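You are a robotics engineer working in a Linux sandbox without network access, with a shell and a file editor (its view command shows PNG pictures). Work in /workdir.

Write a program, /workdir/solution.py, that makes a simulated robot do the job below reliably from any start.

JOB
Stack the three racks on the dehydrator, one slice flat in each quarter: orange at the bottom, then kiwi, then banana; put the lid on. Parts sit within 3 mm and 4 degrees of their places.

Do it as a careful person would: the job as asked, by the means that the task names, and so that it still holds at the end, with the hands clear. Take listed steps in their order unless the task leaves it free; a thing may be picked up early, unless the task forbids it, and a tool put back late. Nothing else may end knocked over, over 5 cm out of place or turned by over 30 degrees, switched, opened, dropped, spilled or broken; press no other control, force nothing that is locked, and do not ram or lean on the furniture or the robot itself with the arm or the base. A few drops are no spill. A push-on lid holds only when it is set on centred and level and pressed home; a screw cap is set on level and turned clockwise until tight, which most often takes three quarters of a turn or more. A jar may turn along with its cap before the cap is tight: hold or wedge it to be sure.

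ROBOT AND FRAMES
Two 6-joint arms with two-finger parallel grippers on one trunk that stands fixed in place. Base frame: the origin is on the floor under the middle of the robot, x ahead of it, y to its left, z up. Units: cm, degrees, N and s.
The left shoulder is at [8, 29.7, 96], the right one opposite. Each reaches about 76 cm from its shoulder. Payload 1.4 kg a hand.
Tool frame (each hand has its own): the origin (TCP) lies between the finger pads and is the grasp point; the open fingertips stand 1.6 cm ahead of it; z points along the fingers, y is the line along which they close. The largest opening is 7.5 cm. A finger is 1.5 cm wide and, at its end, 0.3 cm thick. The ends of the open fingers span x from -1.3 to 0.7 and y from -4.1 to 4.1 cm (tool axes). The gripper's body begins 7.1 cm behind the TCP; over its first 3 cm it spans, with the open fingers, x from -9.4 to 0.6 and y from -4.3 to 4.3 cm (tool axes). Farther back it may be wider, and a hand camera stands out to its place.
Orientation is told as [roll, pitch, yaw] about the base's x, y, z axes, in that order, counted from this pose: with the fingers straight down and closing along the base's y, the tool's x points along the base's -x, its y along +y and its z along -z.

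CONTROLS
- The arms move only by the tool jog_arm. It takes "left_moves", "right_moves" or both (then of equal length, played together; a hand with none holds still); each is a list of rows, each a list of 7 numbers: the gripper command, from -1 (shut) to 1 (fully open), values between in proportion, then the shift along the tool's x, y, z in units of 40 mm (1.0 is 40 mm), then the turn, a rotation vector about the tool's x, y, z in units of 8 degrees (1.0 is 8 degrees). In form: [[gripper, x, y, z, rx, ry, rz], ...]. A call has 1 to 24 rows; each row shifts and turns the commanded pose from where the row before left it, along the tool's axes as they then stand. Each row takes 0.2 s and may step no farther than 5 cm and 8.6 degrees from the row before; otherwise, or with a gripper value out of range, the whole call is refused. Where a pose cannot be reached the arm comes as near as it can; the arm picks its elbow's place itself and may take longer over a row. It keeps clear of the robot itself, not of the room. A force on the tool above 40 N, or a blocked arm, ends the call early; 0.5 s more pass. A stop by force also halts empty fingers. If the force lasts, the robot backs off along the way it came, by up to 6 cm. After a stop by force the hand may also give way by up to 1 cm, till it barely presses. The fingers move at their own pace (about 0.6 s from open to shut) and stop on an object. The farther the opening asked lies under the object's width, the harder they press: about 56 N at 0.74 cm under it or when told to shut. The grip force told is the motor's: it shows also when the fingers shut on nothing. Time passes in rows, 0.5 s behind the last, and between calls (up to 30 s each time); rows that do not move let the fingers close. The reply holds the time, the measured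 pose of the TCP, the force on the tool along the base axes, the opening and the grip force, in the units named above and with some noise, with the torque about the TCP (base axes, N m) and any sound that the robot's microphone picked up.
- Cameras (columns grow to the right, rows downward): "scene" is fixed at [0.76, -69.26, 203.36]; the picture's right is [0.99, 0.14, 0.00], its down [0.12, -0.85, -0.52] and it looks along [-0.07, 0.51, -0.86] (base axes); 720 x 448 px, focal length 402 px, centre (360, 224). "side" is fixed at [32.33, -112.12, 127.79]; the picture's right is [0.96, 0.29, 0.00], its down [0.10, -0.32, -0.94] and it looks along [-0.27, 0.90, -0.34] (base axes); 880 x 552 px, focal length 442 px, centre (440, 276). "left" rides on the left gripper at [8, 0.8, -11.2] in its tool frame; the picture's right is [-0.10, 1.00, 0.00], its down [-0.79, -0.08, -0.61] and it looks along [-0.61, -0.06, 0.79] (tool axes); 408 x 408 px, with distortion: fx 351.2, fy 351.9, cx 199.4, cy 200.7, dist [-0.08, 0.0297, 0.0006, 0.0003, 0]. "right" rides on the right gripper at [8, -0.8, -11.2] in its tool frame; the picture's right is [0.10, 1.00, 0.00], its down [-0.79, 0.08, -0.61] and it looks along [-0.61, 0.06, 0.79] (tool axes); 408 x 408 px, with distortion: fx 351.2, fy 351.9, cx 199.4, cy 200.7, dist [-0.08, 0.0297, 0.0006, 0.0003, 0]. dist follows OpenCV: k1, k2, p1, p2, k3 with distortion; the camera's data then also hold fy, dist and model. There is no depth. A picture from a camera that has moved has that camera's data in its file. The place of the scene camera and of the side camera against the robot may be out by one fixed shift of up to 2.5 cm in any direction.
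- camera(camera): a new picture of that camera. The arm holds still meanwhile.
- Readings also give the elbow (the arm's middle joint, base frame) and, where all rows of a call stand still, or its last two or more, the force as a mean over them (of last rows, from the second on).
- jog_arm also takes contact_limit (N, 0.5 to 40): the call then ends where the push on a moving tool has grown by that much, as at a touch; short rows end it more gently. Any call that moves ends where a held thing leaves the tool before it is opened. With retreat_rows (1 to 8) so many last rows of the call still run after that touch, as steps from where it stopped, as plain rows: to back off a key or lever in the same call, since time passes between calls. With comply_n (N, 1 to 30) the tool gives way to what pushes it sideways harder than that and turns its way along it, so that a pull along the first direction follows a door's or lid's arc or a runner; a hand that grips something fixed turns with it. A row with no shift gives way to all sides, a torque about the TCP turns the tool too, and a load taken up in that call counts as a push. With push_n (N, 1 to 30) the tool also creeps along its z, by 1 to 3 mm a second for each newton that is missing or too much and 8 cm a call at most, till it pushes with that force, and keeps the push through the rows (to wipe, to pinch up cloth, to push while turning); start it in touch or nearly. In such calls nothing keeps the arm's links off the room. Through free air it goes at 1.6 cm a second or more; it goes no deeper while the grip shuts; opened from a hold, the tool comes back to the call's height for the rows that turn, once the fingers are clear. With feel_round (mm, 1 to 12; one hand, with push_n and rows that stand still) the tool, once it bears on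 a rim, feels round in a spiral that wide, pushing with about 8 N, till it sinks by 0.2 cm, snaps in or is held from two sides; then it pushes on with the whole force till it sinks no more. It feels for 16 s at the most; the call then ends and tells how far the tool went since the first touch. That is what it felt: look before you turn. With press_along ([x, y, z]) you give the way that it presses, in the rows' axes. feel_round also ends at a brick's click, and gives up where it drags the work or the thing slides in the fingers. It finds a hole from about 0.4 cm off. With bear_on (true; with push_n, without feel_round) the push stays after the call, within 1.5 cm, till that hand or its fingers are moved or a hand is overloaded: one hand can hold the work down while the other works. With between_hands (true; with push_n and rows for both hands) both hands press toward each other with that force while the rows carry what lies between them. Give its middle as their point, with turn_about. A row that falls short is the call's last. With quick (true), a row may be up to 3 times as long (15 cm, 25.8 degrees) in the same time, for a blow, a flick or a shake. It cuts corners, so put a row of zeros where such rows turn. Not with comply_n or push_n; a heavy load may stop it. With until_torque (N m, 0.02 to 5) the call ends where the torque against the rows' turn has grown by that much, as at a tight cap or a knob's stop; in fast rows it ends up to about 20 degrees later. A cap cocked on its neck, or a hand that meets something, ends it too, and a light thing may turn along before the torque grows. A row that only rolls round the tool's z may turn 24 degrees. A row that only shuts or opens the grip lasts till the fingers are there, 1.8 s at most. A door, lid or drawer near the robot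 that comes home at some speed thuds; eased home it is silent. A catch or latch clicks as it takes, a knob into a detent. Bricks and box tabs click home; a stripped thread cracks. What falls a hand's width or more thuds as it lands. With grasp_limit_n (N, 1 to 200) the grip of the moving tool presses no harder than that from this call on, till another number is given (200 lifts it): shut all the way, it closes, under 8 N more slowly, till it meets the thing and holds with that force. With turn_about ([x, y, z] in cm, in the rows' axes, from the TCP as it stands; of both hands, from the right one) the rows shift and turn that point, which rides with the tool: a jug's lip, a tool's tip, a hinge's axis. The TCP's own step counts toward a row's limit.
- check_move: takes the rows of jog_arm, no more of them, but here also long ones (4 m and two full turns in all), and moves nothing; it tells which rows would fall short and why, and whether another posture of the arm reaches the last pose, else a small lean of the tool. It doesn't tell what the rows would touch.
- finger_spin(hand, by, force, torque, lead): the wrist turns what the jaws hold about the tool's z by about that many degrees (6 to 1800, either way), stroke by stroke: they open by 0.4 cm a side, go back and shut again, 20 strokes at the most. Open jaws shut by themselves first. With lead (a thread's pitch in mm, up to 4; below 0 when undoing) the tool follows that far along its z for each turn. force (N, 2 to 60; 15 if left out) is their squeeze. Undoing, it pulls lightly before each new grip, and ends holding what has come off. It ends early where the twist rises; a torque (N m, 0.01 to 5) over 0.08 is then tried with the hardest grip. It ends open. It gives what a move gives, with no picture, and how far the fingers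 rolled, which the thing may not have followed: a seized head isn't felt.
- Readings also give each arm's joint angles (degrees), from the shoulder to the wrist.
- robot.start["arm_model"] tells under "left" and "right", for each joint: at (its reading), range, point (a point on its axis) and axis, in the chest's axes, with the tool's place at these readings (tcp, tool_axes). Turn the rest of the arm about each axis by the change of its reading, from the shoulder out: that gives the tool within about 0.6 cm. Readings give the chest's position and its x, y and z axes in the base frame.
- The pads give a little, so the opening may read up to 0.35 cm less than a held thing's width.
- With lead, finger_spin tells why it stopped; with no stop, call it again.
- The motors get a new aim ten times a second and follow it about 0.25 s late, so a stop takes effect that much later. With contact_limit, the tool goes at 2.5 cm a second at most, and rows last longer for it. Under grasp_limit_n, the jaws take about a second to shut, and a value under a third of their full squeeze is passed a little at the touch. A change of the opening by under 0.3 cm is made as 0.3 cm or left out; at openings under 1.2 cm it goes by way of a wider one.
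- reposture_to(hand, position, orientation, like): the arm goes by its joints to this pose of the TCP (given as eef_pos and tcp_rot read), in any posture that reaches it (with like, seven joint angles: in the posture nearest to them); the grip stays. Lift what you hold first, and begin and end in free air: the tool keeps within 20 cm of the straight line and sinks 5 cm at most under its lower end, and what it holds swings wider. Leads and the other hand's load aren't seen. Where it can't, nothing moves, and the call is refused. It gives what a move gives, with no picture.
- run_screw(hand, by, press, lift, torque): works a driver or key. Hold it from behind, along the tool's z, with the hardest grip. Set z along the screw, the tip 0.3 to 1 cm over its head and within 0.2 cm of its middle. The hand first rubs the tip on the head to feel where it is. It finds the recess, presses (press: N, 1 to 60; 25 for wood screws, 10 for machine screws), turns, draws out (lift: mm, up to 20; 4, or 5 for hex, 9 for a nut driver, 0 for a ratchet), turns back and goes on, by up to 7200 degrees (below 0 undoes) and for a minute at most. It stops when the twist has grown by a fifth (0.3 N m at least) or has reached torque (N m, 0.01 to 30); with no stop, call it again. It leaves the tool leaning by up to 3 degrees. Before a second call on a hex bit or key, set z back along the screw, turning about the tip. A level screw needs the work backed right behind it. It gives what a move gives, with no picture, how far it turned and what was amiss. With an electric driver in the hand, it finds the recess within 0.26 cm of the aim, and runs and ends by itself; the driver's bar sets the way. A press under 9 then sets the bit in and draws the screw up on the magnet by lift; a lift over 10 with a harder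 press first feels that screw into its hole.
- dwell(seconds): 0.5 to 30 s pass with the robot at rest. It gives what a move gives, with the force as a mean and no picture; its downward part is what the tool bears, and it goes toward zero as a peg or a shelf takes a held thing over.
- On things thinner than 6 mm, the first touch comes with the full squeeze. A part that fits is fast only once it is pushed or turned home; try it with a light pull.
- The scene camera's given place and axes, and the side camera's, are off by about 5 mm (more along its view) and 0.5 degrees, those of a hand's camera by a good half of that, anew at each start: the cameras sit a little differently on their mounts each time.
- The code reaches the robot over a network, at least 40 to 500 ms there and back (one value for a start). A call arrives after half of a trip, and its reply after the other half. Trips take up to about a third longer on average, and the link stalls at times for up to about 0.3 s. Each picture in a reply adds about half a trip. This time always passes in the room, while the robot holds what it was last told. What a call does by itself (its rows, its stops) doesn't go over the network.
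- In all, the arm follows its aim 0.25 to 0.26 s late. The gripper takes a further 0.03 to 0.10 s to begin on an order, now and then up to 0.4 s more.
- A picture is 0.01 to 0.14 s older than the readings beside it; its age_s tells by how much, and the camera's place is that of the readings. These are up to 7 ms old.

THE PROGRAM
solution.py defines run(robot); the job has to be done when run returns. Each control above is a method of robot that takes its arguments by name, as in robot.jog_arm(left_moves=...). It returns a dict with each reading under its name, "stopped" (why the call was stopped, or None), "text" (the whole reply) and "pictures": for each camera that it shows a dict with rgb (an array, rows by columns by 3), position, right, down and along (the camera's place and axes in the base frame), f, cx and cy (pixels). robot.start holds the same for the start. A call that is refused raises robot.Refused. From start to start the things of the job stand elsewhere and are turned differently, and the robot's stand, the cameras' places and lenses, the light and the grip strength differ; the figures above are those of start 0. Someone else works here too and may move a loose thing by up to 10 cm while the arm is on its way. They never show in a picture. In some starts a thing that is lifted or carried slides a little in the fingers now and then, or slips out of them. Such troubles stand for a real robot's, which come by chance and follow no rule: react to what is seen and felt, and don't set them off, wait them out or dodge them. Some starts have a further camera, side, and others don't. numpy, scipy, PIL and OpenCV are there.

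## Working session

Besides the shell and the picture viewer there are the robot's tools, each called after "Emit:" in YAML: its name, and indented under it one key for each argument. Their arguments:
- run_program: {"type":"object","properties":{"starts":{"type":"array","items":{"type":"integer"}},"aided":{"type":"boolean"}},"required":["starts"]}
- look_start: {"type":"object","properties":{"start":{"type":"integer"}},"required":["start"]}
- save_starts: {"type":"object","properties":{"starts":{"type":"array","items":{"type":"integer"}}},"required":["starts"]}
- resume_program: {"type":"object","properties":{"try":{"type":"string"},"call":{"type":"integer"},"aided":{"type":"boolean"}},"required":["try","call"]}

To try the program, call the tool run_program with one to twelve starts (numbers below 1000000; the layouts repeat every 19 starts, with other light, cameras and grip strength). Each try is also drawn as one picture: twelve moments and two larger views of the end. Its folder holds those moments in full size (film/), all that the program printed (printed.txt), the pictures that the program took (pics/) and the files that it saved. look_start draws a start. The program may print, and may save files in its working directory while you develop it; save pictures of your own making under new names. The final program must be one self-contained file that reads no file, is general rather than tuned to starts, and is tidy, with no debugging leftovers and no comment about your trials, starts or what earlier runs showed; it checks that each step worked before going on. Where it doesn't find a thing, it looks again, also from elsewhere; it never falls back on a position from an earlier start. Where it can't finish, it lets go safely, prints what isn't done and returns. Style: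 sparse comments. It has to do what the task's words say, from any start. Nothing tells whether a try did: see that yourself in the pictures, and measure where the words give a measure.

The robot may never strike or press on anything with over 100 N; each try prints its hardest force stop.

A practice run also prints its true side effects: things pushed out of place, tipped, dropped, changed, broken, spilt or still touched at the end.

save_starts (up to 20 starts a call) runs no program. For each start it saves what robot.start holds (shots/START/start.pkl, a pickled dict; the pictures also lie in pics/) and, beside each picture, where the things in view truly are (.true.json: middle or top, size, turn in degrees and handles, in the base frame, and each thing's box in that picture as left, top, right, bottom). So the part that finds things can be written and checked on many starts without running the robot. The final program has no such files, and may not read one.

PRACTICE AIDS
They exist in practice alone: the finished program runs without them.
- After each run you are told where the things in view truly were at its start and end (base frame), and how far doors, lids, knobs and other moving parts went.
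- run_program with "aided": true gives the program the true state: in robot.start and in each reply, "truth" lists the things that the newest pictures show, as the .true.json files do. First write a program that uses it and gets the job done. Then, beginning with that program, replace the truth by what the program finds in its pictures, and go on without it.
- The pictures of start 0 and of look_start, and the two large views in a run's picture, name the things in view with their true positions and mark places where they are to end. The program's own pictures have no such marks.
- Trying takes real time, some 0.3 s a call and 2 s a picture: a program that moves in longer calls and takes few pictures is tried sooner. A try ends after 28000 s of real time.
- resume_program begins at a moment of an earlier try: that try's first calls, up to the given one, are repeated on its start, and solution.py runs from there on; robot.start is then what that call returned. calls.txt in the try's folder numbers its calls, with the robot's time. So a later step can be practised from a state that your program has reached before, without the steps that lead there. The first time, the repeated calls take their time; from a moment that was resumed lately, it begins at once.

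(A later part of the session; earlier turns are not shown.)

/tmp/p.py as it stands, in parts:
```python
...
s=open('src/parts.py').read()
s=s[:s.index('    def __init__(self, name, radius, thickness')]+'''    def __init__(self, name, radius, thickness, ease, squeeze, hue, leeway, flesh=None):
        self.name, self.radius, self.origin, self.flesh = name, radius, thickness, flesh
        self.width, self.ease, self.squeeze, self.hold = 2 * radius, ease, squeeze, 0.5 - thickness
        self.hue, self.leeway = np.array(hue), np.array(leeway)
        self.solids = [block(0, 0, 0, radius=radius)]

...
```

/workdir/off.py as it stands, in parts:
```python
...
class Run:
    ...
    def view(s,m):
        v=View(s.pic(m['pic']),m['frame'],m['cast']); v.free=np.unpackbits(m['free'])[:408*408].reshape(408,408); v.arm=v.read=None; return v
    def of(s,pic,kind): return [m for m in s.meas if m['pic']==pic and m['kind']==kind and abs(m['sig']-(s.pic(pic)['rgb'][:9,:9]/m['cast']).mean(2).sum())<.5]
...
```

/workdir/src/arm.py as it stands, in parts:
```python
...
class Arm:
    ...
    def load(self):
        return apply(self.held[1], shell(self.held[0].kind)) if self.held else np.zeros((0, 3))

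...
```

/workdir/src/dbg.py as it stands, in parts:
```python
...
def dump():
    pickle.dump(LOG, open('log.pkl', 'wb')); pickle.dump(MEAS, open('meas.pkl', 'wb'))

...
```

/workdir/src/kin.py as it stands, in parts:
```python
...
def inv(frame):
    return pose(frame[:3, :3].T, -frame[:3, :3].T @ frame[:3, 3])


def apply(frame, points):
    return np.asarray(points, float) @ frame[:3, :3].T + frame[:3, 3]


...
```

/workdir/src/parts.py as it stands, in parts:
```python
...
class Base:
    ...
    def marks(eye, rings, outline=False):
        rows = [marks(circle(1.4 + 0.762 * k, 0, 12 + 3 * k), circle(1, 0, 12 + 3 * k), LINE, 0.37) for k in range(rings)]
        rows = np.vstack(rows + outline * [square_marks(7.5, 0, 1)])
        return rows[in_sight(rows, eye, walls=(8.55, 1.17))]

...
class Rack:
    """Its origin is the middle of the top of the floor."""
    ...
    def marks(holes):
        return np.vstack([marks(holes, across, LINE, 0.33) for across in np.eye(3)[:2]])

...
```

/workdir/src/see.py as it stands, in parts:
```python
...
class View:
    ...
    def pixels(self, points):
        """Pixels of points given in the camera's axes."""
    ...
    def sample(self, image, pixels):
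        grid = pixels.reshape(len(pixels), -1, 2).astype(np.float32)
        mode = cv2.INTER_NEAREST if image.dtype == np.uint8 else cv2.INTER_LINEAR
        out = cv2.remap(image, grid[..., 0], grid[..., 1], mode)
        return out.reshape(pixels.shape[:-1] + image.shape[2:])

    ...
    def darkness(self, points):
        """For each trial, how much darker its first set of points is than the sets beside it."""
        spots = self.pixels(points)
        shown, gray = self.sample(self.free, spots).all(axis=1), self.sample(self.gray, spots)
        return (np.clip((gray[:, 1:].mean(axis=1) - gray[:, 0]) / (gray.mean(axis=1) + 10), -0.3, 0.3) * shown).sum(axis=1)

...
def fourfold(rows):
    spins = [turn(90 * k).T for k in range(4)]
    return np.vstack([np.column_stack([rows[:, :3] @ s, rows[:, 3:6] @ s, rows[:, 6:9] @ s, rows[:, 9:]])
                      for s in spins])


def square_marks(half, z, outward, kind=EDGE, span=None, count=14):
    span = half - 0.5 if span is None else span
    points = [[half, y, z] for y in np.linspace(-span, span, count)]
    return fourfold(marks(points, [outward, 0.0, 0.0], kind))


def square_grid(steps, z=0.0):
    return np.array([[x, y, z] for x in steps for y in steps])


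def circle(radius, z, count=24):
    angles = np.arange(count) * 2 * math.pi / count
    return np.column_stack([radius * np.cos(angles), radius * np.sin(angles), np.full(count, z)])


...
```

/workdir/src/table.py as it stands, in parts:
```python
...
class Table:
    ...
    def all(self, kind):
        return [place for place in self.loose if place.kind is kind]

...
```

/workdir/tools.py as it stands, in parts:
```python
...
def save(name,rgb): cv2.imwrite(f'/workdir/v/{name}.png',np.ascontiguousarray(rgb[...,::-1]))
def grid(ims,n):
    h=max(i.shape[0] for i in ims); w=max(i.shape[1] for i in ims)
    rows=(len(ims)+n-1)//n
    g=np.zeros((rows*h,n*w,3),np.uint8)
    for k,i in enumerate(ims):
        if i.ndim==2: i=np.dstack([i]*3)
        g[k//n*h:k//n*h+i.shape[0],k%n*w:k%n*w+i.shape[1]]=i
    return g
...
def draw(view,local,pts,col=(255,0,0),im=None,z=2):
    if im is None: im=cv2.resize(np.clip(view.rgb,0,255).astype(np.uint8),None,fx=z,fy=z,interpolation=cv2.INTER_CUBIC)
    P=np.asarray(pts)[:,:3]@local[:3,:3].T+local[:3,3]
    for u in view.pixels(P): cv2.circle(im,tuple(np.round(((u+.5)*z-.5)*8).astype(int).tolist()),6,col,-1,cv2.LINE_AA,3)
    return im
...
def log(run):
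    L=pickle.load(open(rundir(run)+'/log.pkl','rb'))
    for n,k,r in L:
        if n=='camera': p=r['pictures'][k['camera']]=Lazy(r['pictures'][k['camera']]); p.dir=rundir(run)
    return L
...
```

View /workdir/v/g.png

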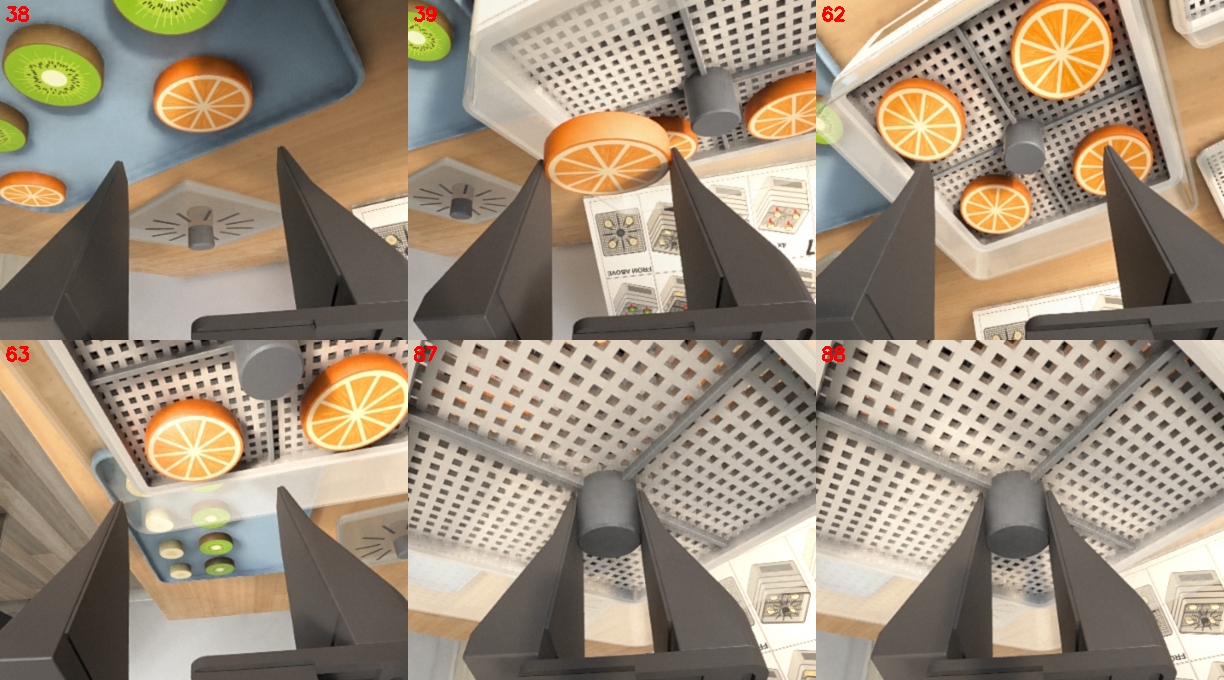

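```bash
cd /workdir && cat > r1.py <<'E'
from off import *
import multiprocessing as mp
def evidence(view, local):
    p=Rack.pitch; sites=square_grid(np.arange(-13.5,14)*p)
    spots=view.pixels(apply(local, sites[:,None]+np.vstack([np.zeros(3),circle(p/2,0,4)])))
    logs=np.log(view.sample(view.rgb,spots)+10); shown=view.sample(view.free,spots).all(axis=1)
    d=(logs[:,1:]-logs[:,:1]).max(axis=2).min(axis=1)
    return sites,d,shown
def parts(view, local):
    cls=Rack
    shifts = square_grid(np.arange(-1, 2) * cls.pitch)
    def contrast(dark, beside):
        return view.darkness(apply(local, shifts[:, None, None] + np.stack([dark, *beside])))
    ribs = fourfold(marks([[k * cls.pitch, 0, 0.2] for k in range(3, 12)], [0.0, 1.0, 0.0]))
    a = contrast(ribs[:, :3], [ribs[:, :3] * [1, 1, 0] + side * cls.pitch * ribs[:, 3:6] for side in (-1, 1)])
    ring = circle(1, 0, 36)
    ring[:, 2] = np.where(ring @ inv(local)[:3, 3] < 0, cls.post[1], 0)
    b = contrast(ring, [ring * [radius, radius, 1] for radius in (1.45, 1.6, 1.75, 1.9)])
    edge = square_marks(8.1, 0.6, 1, span=7, count=41)
    c = contrast(edge[:, :3] - edge[:, 3:6] / 4, [edge[:, :3] + edge[:, 3:6] / 4]) / 4
    return a,b,c
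def work(run):
    R=Run(run); out=[]
    for k,m in enumerate(R.meas):
        if m['kind']!='rack' or not m['fit'] or m['pic']<0 or not any(m is x for x in R.of(m['pic'],'rack')): continue
        v=R.view(m); local=inv(v.frame)@m['fit'][0]
        out.append(dict(run=run,pic=m['pic'],view=v,local=local,guess=m['guess'],parts=parts(v,local),ev=evidence(v,local)))
        v.rgb=v.rgb.astype(np.float16); v.gray=None
    return out
if __name__=='__main__':
    runs=[(r,int(d.split('start')[1])) for r in (16,23) for d in glob.glob('runs/%03d_start*'%r)]
    D=sum(mp.Pool(8).map(work,runs),[]); print(len(D)); pickle.dump(D,open('racks.pkl','wb'))
E
python r1.py; nproc; cat > r2.py <<'E'
from off import *
D=pickle.load(open('racks.pkl','rb'))
ims=[]
for d in D:
    if d['run']==(23,6) and d['pic'] in (39,62,87) or d['run']==(23,13) and d['pic'] in (24,45,70):
        v=d['view']; v.rgb=v.rgb.astype(np.float32); s,e,sh=d['ev']
        im=draw(v,d['local'],s[sh&(e>.12)],(0,255,0),z=1.5); im=draw(v,d['local'],s[sh&(e<=.12)&(e>.05)],(255,255,0),im,z=1.5); im=draw(v,d['local'],s[sh&(e<=.05)],(255,0,0),im,z=1.5); ims.append(im[:420])
save('g',grid(ims,3))
E
sed -i 's/shown=view.sample(view.free,spots).all(axis=1)/shown=view.sample(view.free,spots).all(axis=1)/' r1.py; python r2.py
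```

```text
2Traceback (most recent call last):
  File "/workdir/r1.py", line 32, in <module>
    D=sum(mp.Pool(8).map(work,runs),[]); print(len(D)); pickle.dump(D,open('racks.pkl','wb'))
          ~~~~~~~~~~~~~~^^^^^^^^^^^
    return self._map_async(func, iterable, mapstar, chunksize).get()
           ~~~~~~~~~~~~~~~~~~~~~~~~~~~~~~~~~~~~~~~~~~~~~~~~~~~~~~~^^
    raise self._value
multiprocessing.pool.MaybeEncodingError: Error sending result: '[[{'run': (16, 6), 'pic': 25, 'view': <View object at 0x7fdb8515f4d0>, 'local': array([[ 0.71,  0.7 ,  0.04, -0.05],
       [ 0.35, -0.4 ,  0.85, -6.01],
       [ 0.61, -0.59, -0.53, 20.03],
       [ 0.  ,  0.  ,  0.  ,  1.  ]]), 'guess': array([[ 0.2 , -0.98, -0.  , 47.7 ],
       [ 0.98,  0.2 , -0.  , 62.8 ],
       [ 0.  , -0.  ,  1.  , 74.3 ],
       [ 0.  ,  0.  ,  0.  ,  1.  ]]), 'parts': (array([-1.99, -2.28, -4.  ,  5.48,  4.63,  2.57, -3.08, -3.53, -5.68], dtype=float32), array([4.33, 3.59, 2.74, 5.01, 8.88, 5.14, 0.46, 0.91, 0.57], dtype=float32), array([-5.54, -1.72, -3.62,  0.83,  4.98,  2.9 , -4.7 , -0.24, -2.43], dtype=float32)), 'ev': (array([[-9.45, -9.45,  0.  ],
       [-9.45, -8.75,  0.  ],
       [-9.45, -8.05,  0.  ],
       ...,
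       [ 9.45,  8.05,  0.  ],
       [ 9.45,  8.75,  0.  ],
       [ 9.45,  9.45,  0.  ]], shape=(784, 3)), array([ 0.  ,  0.  ,  0.  ,  0.  ,  0.  ,  0.  ,  0.  , -1.95, -1.92, -0.32, -0.33, -0.34,  0.  ,  0.  ,  0.  ,  0.  ,  0.  ,  0.  ,  0.  ,  0.  ,  0.  ,  0.  ,  0.  ,  0.  ,
        0.  ,  0.  ,  0.  ,  0.  ,  0.  ,  0.  ,  0.  ,  0.  , -2.7 , -2.91, -0.96, -0.93, -0.96, -1.  , -0.99, -0.96, -0.98,  0.  ,  0.  ,  0.  ,  0.  ,  0.  ,  0.  ,  0.  ,
        0.  ,  0.  ,  0.  ,  0.  ,  0.  ,  0.  ,  0.  ,  0.  ,  0.  , -2.08, -3.06,  0.  , -0.  , -0.  , -0.01,  0.01, -0.05, -0.03, -0.03, -0.04, -0.1 , -0.41,  0.  ,  0.  ,
        0.  ,  0.  ,  0.  ,  0.  ,  0.  ,  0.  ,  0.  ,  0.  ,  0.  ,  0.  ,  0.  ,  0.  , -0.06, -0.08,  0.05,  0.7 ,  0.74,  0.67,  0.82,  0.81,  0.67,  0.81,  0.77,  0.66,
        0.61, -0.03,  0.43,  0.  ,  0.  ,  0.  ,  0.  ,  0.  ,  0.  ,  0.  ,  0.  ,  0.  ,  0.  ,  0.  ,  0.  ,  0.  , -0.06, -0.08,  0.15,  1.06,  0.83,  1.  ,  1.06,  0.77,
        0.83,  0.71,  0.97,  0.88,  0.47, -0.07,  0.43,  1.  ,  0.  ,  0.  ,  0.  ,  0.  ,  0.  ,  0.  ,  0.  ,  0.  ,  0.  ,  0.  ,  0.  ,  0.  , -0.08, -0.06,  0.1 ,  0.91,
        0.98,  0.82,  0.84,  0.81,  0.85,  0.72,  0.81,  0.96,  0.43, -0.02,  0.45,  1.05, -0.64,  0.  ,  0.  ,  0.  ,  0.  ,  0.  ,  0.  ,  0.  ,  0.  ,  0.  ,  0.  ,  0.  ,
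       -0.08, -0.03,  0.02,  1.02,  0.96,  1.09,  1.05,  1.25,  0.92,  0.92,  0.86,  0.83,  0.54,  0.01,  0.56,  1.08,  1.27, -1.75,  0.  ,  0.  ,  0.  ,  0.  ,  0.  ,  0.  ,
        0.  ,  0.  ,  0.  ,  0.  , -0.08, -0.04,  0.08,  0.79,  0.86,  1.8 ,  2.18,  1.02,  1.06,  1.01,  0.77,  0.89,  0.57, -0.01,  0.25,  1.06,  1.18,  1.38, -1.57,  0.  ,
        0.  ,  0.  ,  0.  ,  0.  ,  0.  ,  0.  ,  0.  ,  0.  , -0.1 , -0.05,  0.13,  0.78,  0.79,  0.95,  0.88,  0.71,  0.78,  0.71,  0.63,  1.03,  0.49, -0.04,  0.39,  0.83,
        1.13,  1.29,  1.42, -1.45,  0.  ,  0.  ,  0.  ,  0.  ,  0.  ,  0.  ,  0.  ,  0.  , -0.09, -0.04,  0.18,  0.68,  0.64,  0.91,  0.99,  1.68,  0.85,  0.89,  0.92,  0.82,
        0.42,  0.02,  0.39,  0.92,  1.01,  1.15,  1.28,  1.45, -1.71,  0.  ,  0.  ,  0.  ,  0.  ,  0.  ,  0.  ,  0.  , -0.1 , -0.02,  0.06,  0.97,  0.96,  0.89,  0.82,  1.14,
        1.71,  1.63,  0.76,  0.63,  0.75, -0.02,  0.33,  1.12,  1.  ,  1.1 ,  1.16,  1.44,  1.43, -1.68,  0.  ,  0.  ,  0.  ,  0.  ,  0.  ,  0.  , -0.1 , -0.02,  0.11,  0.77,
        0.95,  0.91,  1.01,  0.82,  0.71,  1.43,  1.33,  1.31,  1.19, -0.15,  0.36,  1.07,  1.01,  1.17,  1.15,  1.23,  1.42,  1.39, -1.71,  0.  ,  0.  ,  0.  ,  0.  ,  0.  ,
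       -0.1 , -0.03,  0.1 ,  0.65,  0.76,  0.52,  0.92,  0.68,  0.8 ,  1.16,  1.44,  1.12,  0.67, -0.14, -0.06,  0.29,  0.89,  1.06,  1.04,  1.23,  1.21,  1.35,  1.23, -1.68,
        0.  ,  0.  ,  0.  ,  0.  , -0.08, -0.15, -0.15,  0.6 ,  0.65,  0.67,  0.79,  0.17,  0.66,  0.65,  0.45,  0.83, -0.02, -0.08, -0.11,  0.04,  0.22,  0.09,  0.17,  0.23,
        0.2 ,  0.2 ,  0.29,  0.25, -1.76,  0.  ,  0.  ,  0.  , -0.08, -0.68, -0.94, -0.75, -0.84, -0.8 , -0.69, -0.81, -0.81, -0.85, -0.73, -0.06, -0.05, -0.06, -0.09, -0.32,
       -0.84, -0.78, -0.8 , -0.74, -0.83, -0.81, -0.8 , -0.87, -0.85, -2.9 ,  0.  ,  0.  , -0.03, -0.05, -0.09,  0.33,  0.94,  0.84,  0.88,  0.82,  0.88,  0.09, -0.14, -0.03,
       -0.09, -0.07, -0.12,  0.89,  1.13,  1.24,  1.36,  1.34,  1.16,  1.31,  1.24,  1.19,  0.86, -0.36, -3.12,  0.  , -0.17, -0.07, -0.8 ,  0.75,  1.3 ,  0.74,  1.04,  0.93,
        0.81,  0.  , -0.01, -0.01, -0.  , -0.29,  0.71,  1.3 ,  1.33,  1.4 ,  1.23,  1.4 ,  1.38,  1.37,  1.5 ,  1.31,  0.95, -0.34, -0.21, -2.67, -0.01, -0.9 ,  0.2 ,  0.78,
        0.75,  1.  ,  0.95,  0.85,  1.03,  0.02, -0.01, -0.02, -0.02, -0.42,  0.95,  1.4 ,  1.3 ,  1.41,  1.34,  1.44,  1.28,  1.4 ,  1.51,  1.33,  1.06, -0.35, -0.2 , -0.11,
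       -0.3 , -0.02, -0.03,  0.72,  0.96,  0.94,  0.79,  0.75,  1.19,  0.23, -0.01, -0.  , -0.07, -0.09,  0.96,  1.46,  1.44,  1.59,  1.4 ,  1.49,  1.38,  1.35,  1.45,  1.45,
        0.99, -0.26, -0.18, -0.09, -0.09, -0.05,  0.07,  0.47,  0.76,  1.13,  0.9 ,  0.68,  0.89,  0.87,  0.85,  0.84,  1.08,  0.03,  1.03,  1.39,  1.36,  1.41,  1.3 ,  1.53,
        1.44,  1.45,  1.49,  1.4 ,  1.08, -0.28, -0.17, -0.09, -0.08, -0.06,  0.13,  0.68,  0.79,  0.68,  1.09,  0.9 ,  0.89,  1.25,  1.12,  1.01,  1.29,  0.06,  1.01,  1.32,
        1.48,  1.54,  1.39,  1.53,  1.43,  1.5 ,  1.54,  1.37,  1.05, -0.26, -0.14, -0.09, -0.06, -0.08,  0.04,  0.59,  0.89,  1.04,  0.93,  1.16,  0.94,  1.06,  1.16,  1.36,
        1.12,  0.01,  0.99,  1.38,  1.41,  1.45,  1.44,  1.57,  1.45,  1.46,  1.44,  1.29,  1.  , -0.31, -0.17, -0.14, -0.03, -0.04,  0.06,  0.35,  0.85,  0.81,  1.19,  0.97,
        1.19,  1.17,  1.31,  1.2 ,  1.11,  0.01,  0.89,  1.6 ,  1.49,  1.5 ,  1.45,  1.54,  1.49,  1.59,  1.47,  1.29,  1.05, -0.28, -0.14, -2.77, -0.01, -0.09,  0.13,  0.84,
        0.72,  0.91,  0.87,  1.16,  1.28,  1.01,  1.  ,  1.31,  0.96, -0.45,  0.67,  1.63,  1.36,  1.56,  1.55,  1.48,  1.43,  1.49,  1.32,  1.45,  1.03, -0.31, -0.11, -2.8 ,
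       -0.02, -0.08, -0.24,  0.51,  0.63,  0.61,  0.73,  0.98,  0.8 ,  0.86,  0.98,  1.08,  0.57,  0.11,  0.55,  1.07,  1.22,  1.09,  1.1 ,  1.39,  1.02,  1.05,  1.04,  1.17,
        0.89, -0.4 , -0.05,  0.  , -0.01, -0.25,  0.23,  0.2 ,  0.19,  0.19,  0.14,  0.22,  0.18,  0.25,  0.3 ,  0.22, -0.48, -0.07,  0.19,  0.38,  0.29,  0.38,  0.22,  0.32,
        0.38,  0.46,  0.25,  0.36,  0.34, -0.72, -3.16,  0.  , -0.02, -0.35, -0.45, -0.31, -0.36, -0.28, -0.38, -0.38, -0.35, -0.35, -0.29, -0.27, -0.04, -0.32, -0.49, -0.42,
       -0.39, -0.39, -0.42, -0.39, -0.4 , -0.41, -0.37, -0.37, -0.38, -0.54, -2.92,  0.  , -0.04, -0.09, -0.07, -0.08, -0.09, -0.09, -0.08, -0.06, -0.08, -0.07, -0.66, -0.35,
        0.01, -1.14, -0.07, -0.06, -0.06, -0.05, -0.06, -0.07, -0.07, -0.07, -0.08, -0.07, -0.07, -0.04,  0.  ,  0.  ], dtype=float32), array([False, False, False, False, False, False, False, False, False,  True,  True,  True, False, False, False, False, False, False, False, False, False, False, False, False,
       False, False, False, False, False, False, False, False, False, False,  True,  True,  True,  True,  True,  True,  True, False, False, False, False, False, False, False,
       False, False, False, False, False, False, False, False, False, False, False,  True,  True,  True,  True,  True,  True,  True,  True,  True,  True,  True, False, False,
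       False, False, False, False, False, False, False, False, False, False, False, False, False,  True,  True,  True,  True,  True,  True,  True,  True,  True,  True,  True,
        True,  True, False, False, False, False, False, False, False, False, False, False, False, False, False, False,  True,  True,  True,  True,  True,  True,  True,  True,
        True,  True,  True,  True,  True,  True,  True, False, False, False, False, False, False, False, False, False, False, False, False, False,  True,  True,  True,  True,
        True,  True,  True,  True,  True,  True,  True,  True,  True,  True,  True,  True, False, False, False, False, False, False, False, False, False, False, False, False,
        True,  True,  True,  True,  True,  True,  True,  True,  True,  True,  True,  True,  True,  True,  True,  True,  True, False, False, False, False, False, False, False,
       False, False, False, False,  True,  True,  True,  True,  True,  True,  True,  True,  True,  True,  True,  True,  True,  True,  True,  True,  True,  True, False, False,
       False, False, False, False, False, False, False, False,  True,  True,  True,  True,  True,  True,  True,  True,  True,  True,  True,  True,  True,  True,  True,  True,
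        True,  True,  True, False, False, False, False, False, False, False, False, False,  True,  True,  True,  True,  True,  True,  True,  True,  True,  True,  True,  True,
        True,  True,  True,  True,  True,  True,  True,  True, False, False, False, False, False, False, False, False,  True,  True,  True,  True,  True,  True,  True,  True,
        True,  True,  True,  True,  True,  True,  True,  True,  True,  True,  True,  True,  True, False, False, False, False, False, False, False,  True,  True,  True,  True,
        True,  True,  True,  True,  True,  True,  True,  True,  True,  True,  True,  True,  True,  True,  True,  True,  True,  True, False, False, False, False, False, False,
        True,  True,  True,  True,  True,  True,  True,  True,  True,  True,  True,  True,  True,  True,  True,  True,  True,  True,  True,  True,  True,  True,  True, False,
       False, False, False, False,  True,  True,  True, False,  True,  True,  True,  True,  True,  True,  True,  True,  True,  True,  True,  True,  True,  True,  True,  True,
        True,  True,  True,  True, False, False, False, False, False, False, False, False, False,  True,  True,  True,  True,  True,  True,  True,  True,  True,  True,  True,
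        True,  True,  True,  True,  True,  True,  True,  True,  True, False, False, False, False, False, False, False,  True,  True,  True,  True,  True,  True,  True,  True,
        True,  True,  True,  True,  True,  True,  True,  True,  True,  True,  True,  True,  True,  True, False, False, False, False, False,  True,  True,  True,  True,  True,
        True,  True,  True,  True,  True,  True,  True,  True,  True,  True,  True,  True,  True,  True,  True,  True,  True,  True,  True, False, False, False,  True,  True,
        True,  True,  True,  True,  True,  True,  True,  True,  True,  True,  True,  True,  True,  True,  True,  True,  True,  True,  True,  True,  True,  True,  True,  True,
       False,  True,  True,  True,  True,  True,  True,  True,  True,  True,  True,  True,  True,  True,  True,  True,  True,  True,  True,  True,  True,  True,  True,  True,
        True,  True,  True,  True,  True,  True,  True,  True,  True,  True,  True,  True,  True,  True,  True,  True,  True,  True,  True,  True,  True,  True,  True,  True,
        True,  True,  True,  True,  True,  True,  True,  True,  True,  True,  True,  True,  True,  True,  True,  True,  True,  True,  True,  True,  True,  True,  True,  True,
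        True,  True,  True,  True,  True,  True,  True,  True,  True,  True,  True,  True,  True,  True,  True,  True,  True,  True,  True,  True,  True,  True,  True,  True,
        True,  True,  True,  True,  True,  True,  True,  True,  True,  True,  True,  True,  True,  True,  True,  True,  True,  True,  True,  True,  True,  True,  True,  True,
        True,  True,  True,  True,  True,  True,  True,  True,  True,  True,  True,  True,  True,  True,  True,  True,  True,  True,  True, False,  True,  True,  True,  True,
        True,  True,  True,  True,  True,  True,  True,  True,  True, False, False,  True,  True,  True,  True,  True,  True,  True,  True,  True,  True,  True,  True, False,
        True,  True,  True,  True,  True,  True,  True,  True,  True,  True,  True,  True, False, False, False,  True,  True,  True,  True,  True,  True,  True,  True,  True,
        True,  True,  True, False,  True,  True,  True,  True,  True,  True,  True,  True,  True,  True,  True, False, False, False, False,  True,  True,  True,  True,  True,
        True,  True,  True,  True,  True,  True, False, False,  True,  True,  True,  True,  True,  True,  True,  True,  True,  True, False, False, False, False, False,  True,
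        True,  True,  True,  True,  True,  True,  True,  True,  True,  True, False, False,  True,  True,  True,  True,  True,  True,  True,  True,  True,  True, False, False,
       False, False,  True,  True,  True,  True,  True,  True,  True,  True,  True,  True,  True,  True, False, False]))}, {'run': (16, 6), 'pic': 26, 'view': <View object at 0x7fdb85167c50>, 'local': array([[ 0.73,  0.68,  0.01,  0.17],
       [ 0.49, -0.54,  0.69, -5.2 ],
       [ 0.47, -0.5 , -0.73, 25.93],
       [ 0.  ,  0.  ,  0.  ,  1.  ]]), 'guess': array([[ 0.17, -0.98,  0.  , 47.69],
       [ 0.98,  0.17,  0.  , 62.31],
       [ 0.  ,  0.  ,  1.  , 74.38],
       [ 0.  ,  0.  ,  0.  ,  1.  ]]), 'parts': (array([-0.87, -1.26, -3.74,  6.67,  5.83,  2.51, -3.41, -3.31, -5.55], dtype=float32), array([6.08, 5.62, 1.47, 4.07, 8.03, 3.65, 0.2 , 1.07, 1.43], dtype=float32), array([-8.1 , -1.68, -6.39,  0.76,  7.25,  2.08, -6.02,  0.86, -4.42], dtype=float32)), 'ev': (array([[-9.45, -9.45,  0.  ],
       [-9.45, -8.75,  0.  ],
       [-9.45, -8.05,  0.  ],
       ...,
       [ 9.45,  8.05,  0.  ],
       [ 9.45,  8.75,  0.  ],
       [ 9.45,  9.45,  0.  ]], shape=(784, 3)), array([-0.04, -0.11, -0.2 , -0.25, -0.25, -0.33, -0.27, -0.33, -0.34, -0.33, -0.29, -0.3 , -0.34, -0.36, -0.33, -0.32, -0.32, -0.34, -2.09,  0.  ,  0.  ,  0.  ,  0.  ,  0.  ,
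        0.  ,  0.  ,  0.  ,  0.  , -0.49, -0.78, -0.94, -1.03, -1.06, -1.13, -1.07, -1.11, -1.12, -1.05, -1.01, -1.02, -1.06, -1.05, -0.99, -0.99, -0.97, -0.99, -0.91, -3.01,
        0.  ,  0.  ,  0.  ,  0.  ,  0.  ,  0.  ,  0.  ,  0.  , -0.1 , -0.03, -0.18,  0.22,  0.19,  0.24,  0.29,  0.14,  0.17,  0.16,  0.15,  0.13, -0.03, -0.35, -0.03,  0.1 ,
        0.17,  0.15,  0.12,  0.11, -2.72,  0.  ,  0.  ,  0.  ,  0.  ,  0.  ,  0.  ,  0.  , -0.13, -0.07,  0.04,  0.8 ,  0.78,  0.82,  0.83,  0.74,  0.99,  0.88,  0.92,  1.05,
        0.69,  0.24,  0.72,  1.27,  1.68,  1.61,  1.67,  1.58,  1.7 , -1.31,  0.  ,  0.  ,  0.  ,  0.  ,  0.  ,  0.  , -0.13, -0.04,  0.14,  0.95,  0.83,  0.88,  1.  ,  0.83,
        0.95,  0.82,  0.94,  1.2 ,  0.81,  0.38,  0.79,  1.27,  1.67,  1.5 ,  1.73,  1.73,  1.59,  1.88, -0.34,  0.  ,  0.  ,  0.  ,  0.  ,  0.  , -0.14, -0.05,  0.1 ,  0.78,
        0.98,  1.06,  1.07,  1.  ,  1.09,  1.07,  0.96,  0.95,  0.77,  0.39,  0.88,  1.45,  1.57,  1.47,  1.61,  1.68,  1.65,  1.8 ,  1.85,  0.  ,  0.  ,  0.  ,  0.  ,  0.  ,
< truncated lines 105-529 >
...,
        True,  True,  True,  True,  True,  True,  True,  True,  True,  True,  True,  True,  True,  True,  True,  True,  True,  True,  True,  True,  True,  True,  True,  True,
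        True,  True,  True,  True,  True,  True,  True,  True,  True,  True,  True,  True,  True,  True,  True,  True,  True,  True,  True,  True,  True,  True,  True,  True,
        True,  True,  True,  True,  True,  True,  True,  True,  True,  True,  True,  True,  True,  True,  True,  True,  True,  True,  True,  True,  True,  True,  True,  True,
        True,  True,  True,  True,  True,  True,  True,  True,  True,  True,  True,  True,  True,  True,  True,  True,  True,  True,  True,  True,  True,  True,  True,  True,
        True,  True,  True,  True,  True,  True,  True,  True,  True,  True,  True,  True,  True,  True,  True,  True,  True,  True,  True,  True,  True,  True,  True,  True,
        True,  True,  True,  True,  True,  True,  True,  True,  True,  True,  True,  True,  True,  True,  True,  True,  True,  True,  True,  True,  True,  True,  True,  True,
        True,  True,  True, False, False, False,  True,  True,  True,  True,  True,  True,  True,  True,  True,  True,  True,  True,  True,  True,  True,  True,  True,  True,
        True,  True,  True,  True,  True,  True,  True, False, False, False, False, False,  True,  True,  True,  True,  True,  True,  True,  True,  True,  True,  True,  True,
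       False,  True,  True,  True,  True,  True,  True,  True,  True,  True,  True,  True, False, False, False, False, False,  True,  True,  True,  True,  True,  True,  True,
        True,  True,  True,  True, False, False,  True,  True,  True,  True,  True,  True,  True,  True,  True,  True, False, False, False, False, False, False, False,  True,
        True,  True,  True,  True,  True,  True,  True,  True, False, False, False,  True,  True,  True,  True,  True,  True,  True,  True,  True,  True, False, False, False,
       False, False, False, False,  True,  True,  True,  True,  True,  True,  True,  True, False, False, False, False,  True,  True,  True,  True,  True,  True,  True,  True,
        True, False, False, False, False, False, False, False, False, False,  True,  True,  True,  True,  True,  True]))}, {'run': (16, 6), 'pic': 42, 'view': <View object at 0x7fdb851e56a0>, 'local': array([[-0.87,  0.49,  0.03,  1.7 ],
       [ 0.31,  0.51,  0.8 , -8.44],
       [ 0.38,  0.71, -0.6 , 17.82],
       [ 0.  ,  0.  ,  0.  ,  1.  ]]), 'guess': array([[ 0.14,  0.99, -0.  , 54.22],
       [-0.99,  0.14, -0.  , 19.08],
       [-0.  ,  0.  ,  1.  , 82.11],
       [ 0.  ,  0.  ,  0.  ,  1.  ]]), 'parts': (array([-2.04,  0.52, -2.26, -0.59,  2.5 , -0.15, -0.42,  2.51,  0.31], dtype=float32), array([-0.5 , -0.78, -1.23,  1.09,  1.91, -4.86, -0.17,  2.56,  3.21], dtype=float32), array([-2.95,  1.62, -1.12, -0.41,  4.33,  1.32, -2.15,  2.23, -0.78], dtype=float32)), 'ev': (array([[-9.45, -9.45,  0.  ],
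       [-9.45, -8.75,  0.  ],
       [-9.45, -8.05,  0.  ],
       ...,
       [ 9.45,  8.05,  0.  ],
       [ 9.45,  8.75,  0.  ],
       [ 9.45,  9.45,  0.  ]], shape=(784, 3)), array([ 0.  ,  0.  ,  0.  ,  0.  ,  0.  ,  0.  ,  0.  ,  0.  ,  0.  ,  0.  ,  0.  ,  0.  ,  0.  ,  0.  ,  0.  ,  0.  ,  0.  ,  0.  ,  0.  ,  0.  ,  0.  ,  0.  ,  0.  ,  0.  ,
        0.  ,  0.  ,  0.  ,  0.  ,  0.  ,  0.  ,  0.  ,  0.  ,  0.  ,  0.  ,  0.  ,  0.  ,  0.  ,  0.  ,  0.  ,  0.  ,  0.  ,  0.  ,  0.  ,  0.  ,  0.  ,  0.  ,  0.  ,  0.  ,
        0.  ,  0.  ,  0.  ,  0.  ,  0.  ,  0.  ,  0.  ,  0.  ,  0.  ,  0.  ,  0.  ,  0.  ,  0.  ,  0.  ,  0.  ,  0.  ,  0.  ,  0.  ,  0.  ,  0.  ,  0.  ,  0.  ,  0.  ,  0.  ,
        0.  , -2.06, -2.07, -2.04, -1.98, -1.95, -1.81, -0.54,  0.  ,  0.  ,  0.  ,  0.  ,  0.  ,  0.  ,  0.  ,  0.  ,  0.  ,  0.  ,  0.  ,  0.  ,  0.  ,  0.  ,  0.  ,  0.  ,
        0.  ,  0.  ,  0.  ,  0.  ,  0.  ,  1.06,  1.11,  1.07,  1.61,  0.94,  1.65,  1.33,  1.57,  0.2 , -0.48, -0.06,  0.  ,  0.  ,  0.  ,  0.  ,  0.  ,  0.  ,  0.  ,  0.  ,
        0.  ,  0.  ,  0.  ,  0.  ,  0.  ,  0.  ,  0.  ,  0.  , -1.88,  1.12,  0.96,  1.09,  1.22,  1.04,  1.12,  1.27,  0.85,  0.03, -0.31, -0.05,  0.  ,  0.  ,  0.  ,  0.  ,
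        0.  ,  0.  ,  0.  ,  0.  ,  0.  ,  0.  ,  0.  ,  0.  ,  0.  ,  0.  ,  0.  ,  0.  ,  1.13,  1.01,  1.11,  1.16,  1.02,  1.  ,  1.11,  1.2 ,  0.92,  0.16, -0.26, -0.05,
        0.  ,  0.  ,  0.  ,  0.  ,  0.  ,  0.  ,  0.  ,  0.  ,  0.  ,  0.  ,  0.  ,  0.  ,  0.  ,  0.  ,  0.  , -2.07,  1.29,  1.12,  1.17,  1.23,  1.18,  1.2 ,  1.16,  1.1 ,
        0.95,  0.16, -0.23, -0.05,  0.  ,  0.  ,  0.  ,  0.  ,  0.  ,  0.  ,  0.  ,  0.  ,  0.  ,  0.  ,  0.  ,  0.  ,  0.  ,  0.  , -1.06,  0.87,  1.16,  1.1 ,  1.01,  1.09,
        1.  ,  1.14,  1.12,  0.98,  1.11,  0.2 , -0.25, -0.04,  0.  ,  0.  ,  0.  ,  0.  ,  0.  ,  0.  ,  0.  ,  0.  ,  0.  ,  0.  ,  0.  ,  0.  ,  0.  ,  0.  ,  0.05,  0.87,
        1.16,  1.02,  1.02,  1.07,  0.99,  1.25,  1.16,  1.11,  1.11,  0.2 , -0.22, -0.04,  0.  ,  0.  ,  0.  ,  0.  ,  0.  ,  0.  ,  0.  ,  0.  ,  0.  ,  0.  ,  0.  ,  0.  ,
        0.  , -2.07,  0.15,  0.81,  1.12,  1.08,  1.02,  1.09,  1.15,  1.18,  1.22,  1.15,  0.98,  0.23, -0.2 , -0.03,  0.  ,  0.  ,  0.  ,  0.  ,  0.  ,  0.  ,  0.  ,  0.  ,
        0.  ,  0.  ,  0.  ,  0.  ,  0.  ,  0.54,  0.12,  0.78,  1.12,  1.1 ,  1.16,  1.12,  1.11,  1.  ,  1.18,  1.18,  1.04,  0.17, -0.22, -0.01,  0.  ,  0.  ,  0.  ,  0.  ,
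        0.  ,  0.  ,  0.  ,  0.  ,  0.  ,  0.  ,  0.  ,  0.  , -1.95,  0.58,  0.16,  0.72,  1.02,  1.04,  0.91,  1.09,  1.12,  1.03,  1.27,  1.1 ,  0.97,  0.17, -0.22, -0.01,
        0.  ,  0.  ,  0.  ,  0.  ,  0.  ,  0.  ,  0.  ,  0.  ,  0.  ,  0.  ,  0.  ,  0.  ,  0.7 , -0.01, -0.31, -0.27,  0.01,  0.48,  0.85,  1.04,  1.  ,  1.15,  1.05,  1.01,
        0.78,  0.19, -0.2 , -0.  ,  0.  ,  0.  ,  0.  ,  0.  ,  0.  ,  0.  ,  0.  ,  0.  ,  0.  ,  0.  ,  0.  , -1.9 , -0.03, -0.05, -0.33,  0.  , -0.03,  0.01,  0.26,  0.73,
        0.76,  0.57,  0.66,  0.77,  0.69,  0.18, -0.29, -0.  ,  0.  ,  0.  ,  0.  ,  0.  ,  0.  ,  0.  ,  0.  ,  0.  ,  0.  ,  0.  ,  0.  ,  1.28, -0.04, -0.11, -0.02, -0.  ,
       -0.01, -0.01,  0.39,  1.37,  1.82,  1.09,  2.21,  1.97,  1.71,  0.39, -0.45, -0.83,  0.  ,  0.  ,  0.  ,  0.  ,  0.  ,  0.  ,  0.  ,  0.  ,  0.  ,  0.  , -0.18,  1.03,
        0.17, -0.08, -0.12, -0.01, -0.  , -0.  ,  0.64,  0.75,  0.69,  0.78,  0.95,  0.91,  0.67, -0.05, -0.22, -0.03,  0.  ,  0.  ,  0.  ,  0.  ,  0.  ,  0.  ,  0.  ,  0.  ,
        0.  , -0.74,  1.78,  1.23,  1.04,  0.51,  0.18,  0.07, -0.09, -0.16,  0.7 ,  0.07, -0.  ,  0.01,  0.73,  0.89,  0.94,  0.15, -0.27, -0.03,  0.  ,  0.  ,  0.  ,  0.  ,
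        0.  ,  0.  ,  0.  ,  0.  ,  0.  ,  1.72,  1.59,  1.38,  1.12,  0.51,  0.14,  1.29,  0.75,  0.08, -0.25, -0.16,  0.02,  0.  ,  0.04, -0.1 ,  0.76,  0.14, -0.23, -0.05,
        0.  ,  0.  ,  0.  ,  0.  ,  0.  ,  0.  ,  0.  ,  0.  , -1.05,  1.81,  1.51,  1.18,  1.08,  0.54,  0.2 ,  0.78,  0.83, -0.09, -0.36,  0.39,  0.  ,  0.  , -0.02, -0.01,
       -0.11,  0.09, -0.28, -0.04,  0.  ,  0.  ,  0.  ,  0.  ,  0.  ,  0.  ,  0.  ,  0.  ,  1.73,  1.82,  1.46,  1.16,  1.  ,  0.55,  0.19,  0.83,  0.09, -0.01,  0.04, -0.09,
        0.07,  0.03,  0.14, -0.05,  0.03,  0.09, -0.23, -0.06,  0.  ,  0.  ,  0.  ,  0.  ,  0.  ,  0.  ,  0.  , -1.56,  1.76,  1.6 ,  1.15,  1.12,  1.02,  0.4 ,  0.18,  0.76,
       -0.19, -0.19, -0.13, -0.01, -0.03, -0.03,  0.04,  0.08, -0.01, -0.02, -0.2 , -0.07,  0.  ,  0.  ,  0.  ,  0.  ,  0.  ,  0.  , -1.52,  1.45,  1.31,  1.21,  1.21,  0.96,
        1.01,  0.39,  0.22,  0.69,  0.1 , -0.35, -0.01,  0.  , -0.05, -0.02, -0.07,  0.04,  0.05, -0.32, -0.33, -0.09,  0.  ,  0.  ,  0.  ,  0.  ,  0.  ,  0.  ,  1.19,  1.06,
        1.09,  0.92,  1.05,  0.86,  0.81,  0.24,  0.26,  0.54,  0.51,  0.25, -0.03,  0.01,  0.01, -0.  ,  0.05, -0.03, -0.01, -0.02, -0.45, -0.1 ,  0.  ,  0.  ,  0.  ,  0.  ,
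        0.  , -1.93,  1.15,  0.94,  1.01,  0.83,  0.92,  0.7 ,  0.78,  0.16,  0.17,  0.6 ,  0.62,  0.26,  0.23, -0.01, -0.06,  0.01,  0.01,  0.01, -0.36, -0.05, -0.47, -0.1 ,
        0.  ,  0.  ,  0.  ,  0.  ,  0.  ,  0.81,  0.97,  0.89,  0.73,  0.7 ,  0.67,  0.67,  0.5 ,  0.22,  0.19,  0.43,  0.51,  0.57,  0.43,  0.66, -0.88, -0.75, -0.85,  1.19,
        0.82, -0.02, -0.36, -0.09,  0.  ,  0.  ,  0.  ,  0.  , -2.64,  0.16,  0.23,  0.18,  0.15,  0.3 ,  0.26,  0.16,  0.16, -0.26, -0.09,  0.09,  0.12,  0.12, -0.24, -0.15,
       -0.19, -0.17, -0.07, -0.01, -0.11, -0.44, -0.24, -0.09,  0.  ,  0.  ,  0.  ,  0.  , -0.09, -0.1 , -0.06, -0.05, -0.01, -0.  , -0.  ,  0.  , -0.  ,  0.  , -0.06, -0.  ,
       -0.01, -0.03, -0.04, -0.16, -0.55, -0.81, -0.76, -0.71, -0.35, -0.14,  0.02, -0.06,  0.  ,  0.  ,  0.  ,  0.  , -3.11, -0.04, -0.04, -0.05, -0.05, -0.06, -0.09, -0.12,
       -0.12, -0.13, -0.08, -0.1 , -0.08, -0.07, -0.08, -0.09, -0.1 , -0.1 , -0.1 , -0.1 , -0.08, -0.03, -0.02, -0.01], dtype=float32), array([False, False, False, False, False, False, False, False, False, False, False, False, False, False, False, False, False, False, False, False, False, False, False, False,
       False, False, False, False, False, False, False, False, False, False, False, False, False, False, False, False, False, False, False, False, False, False, False, False,
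       False, False, False, False, False, False, False, False, False, False, False, False, False, False, False, False, False, False, False, False, False, False, False, False,
       False, False, False, False, False, False, False, False, False, False, False, False, False, False, False, False, False, False, False, False, False, False, False, False,
       False, False, False, False, False,  True,  True,  True,  True,  True,  True,  True,  True,  True,  True,  True, False, False, False, False, False, False, False, False,
       False, False, False, False, False, False, False, False, False,  True,  True,  True,  True,  True,  True,  True,  True,  True,  True,  True, False, False, False, False,
       False, False, False, False, False, False, False, False, False, False, False, False,  True,  True,  True,  True,  True,  True,  True,  True,  True,  True,  True,  True,
       False, False, False, False, False, False, False, False, False, False, False, False, False, False, False, False,  True,  True,  True,  True,  True,  True,  True,  True,
        True,  True,  True,  True, False, False, False, False, False, False, False, False, False, False, False, False, False, False, False,  True,  True,  True,  True,  True,
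        True,  True,  True,  True,  True,  True,  True,  True, False, False, False, False, False, False, False, False, False, False, False, False, False, False, False,  True,
        True,  True,  True,  True,  True,  True,  True,  True,  True,  True,  True,  True, False, False, False, False, False, False, False, False, False, False, False, False,
       False, False,  True,  True,  True,  True,  True,  True,  True,  True,  True,  True,  True,  True,  True,  True, False, False, False, False, False, False, False, False,
       False, False, False, False, False, False,  True,  True,  True,  True,  True,  True,  True,  True,  True,  True,  True,  True,  True,  True, False, False, False, False,
       False, False, False, False, False, False, False, False, False,  True,  True,  True,  True,  True,  True,  True,  True,  True,  True,  True,  True,  True,  True,  True,
       False, False, False, False, False, False, False, False, False, False, False, False,  True,  True,  True,  True,  True,  True,  True,  True,  True,  True,  True,  True,
        True,  True,  True, False, False, False, False, False, False, False, False, False, False, False, False, False,  True,  True,  True,  True,  True,  True,  True,  True,
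        True,  True,  True,  True,  True,  True, False, False, False, False, False, False, False, False, False, False, False, False, False,  True,  True,  True,  True,  True,
        True,  True,  True,  True,  True,  True,  True,  True,  True,  True, False, False, False, False, False, False, False, False, False, False, False, False, False,  True,
        True,  True,  True,  True,  True,  True,  True,  True,  True,  True,  True,  True,  True,  True,  True,  True, False, False, False, False, False, False, False, False,
       False, False,  True,  True,  True,  True,  True,  True,  True,  True,  True,  True,  True,  True,  True,  True,  True,  True,  True,  True, False, False, False, False,
       False, False, False, False, False, False,  True,  True,  True,  True,  True,  True,  True,  True,  True,  True,  True,  True,  True,  True,  True,  True,  True,  True,
       False, False, False, False, False, False, False, False, False,  True,  True,  True,  True,  True,  True,  True,  True,  True,  True,  True,  True,  True,  True,  True,
        True,  True,  True,  True, False, False, False, False, False, False, False, False,  True,  True,  True,  True,  True,  True,  True,  True,  True,  True,  True,  True,
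        True,  True,  True,  True,  True,  True,  True,  True, False, False, False, False, False, False, False, False,  True,  True,  True,  True,  True,  True,  True,  True,
        True,  True,  True,  True,  True,  True,  True,  True,  True,  True,  True,  True, False, False, False, False, False, False, False,  True,  True,  True,  True,  True,
        True,  True,  True,  True,  True,  True,  True,  True,  True,  True,  True,  True,  True,  True,  True,  True, False, False, False, False, False, False, False,  True,
        True,  True,  True,  True,  True,  True,  True,  True,  True,  True,  True,  True,  True,  True,  True,  True,  True,  True,  True,  True, False, False, False, False,
       False, False,  True,  True,  True,  True,  True,  True,  True,  True,  True,  True,  True,  True,  True,  True,  True,  True,  True,  True,  True,  True,  True,  True,
       False, False, False, False, False,  True,  True,  True,  True,  True,  True,  True,  True,  True,  True,  True,  True,  True,  True,  True,  True,  True,  True,  True,
        True,  True,  True,  True, False, False, False, False, False,  True,  True,  True,  True,  True,  True,  True,  True,  True,  True,  True,  True,  True,  True,  True,
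        True,  True,  True,  True,  True,  True,  True,  True, False, False, False, False,  True,  True,  True,  True,  True,  True,  True,  True,  True,  True,  True,  True,
        True,  True,  True,  True,  True,  True,  True,  True,  True,  True,  True,  True, False, False, False, False, False,  True,  True,  True,  True,  True,  True,  True,
        True,  True,  True,  True,  True,  True,  True,  True,  True,  True,  True,  True,  True,  True,  True,  True]))}]]'. Reason: 'PicklingError("Can't pickle <class 'View'>: attribute lookup View on builtins failed")'
Traceback (most recent call last):
  File "/workdir/r2.py", line 2, in <module>
    D=pickle.load(open('racks.pkl','rb'))
                  ~~~~^^^^^^^^^^^^^^^^^^
FileNotFoundError: [Errno 2] No such file or directory: 'racks.pkl'
```

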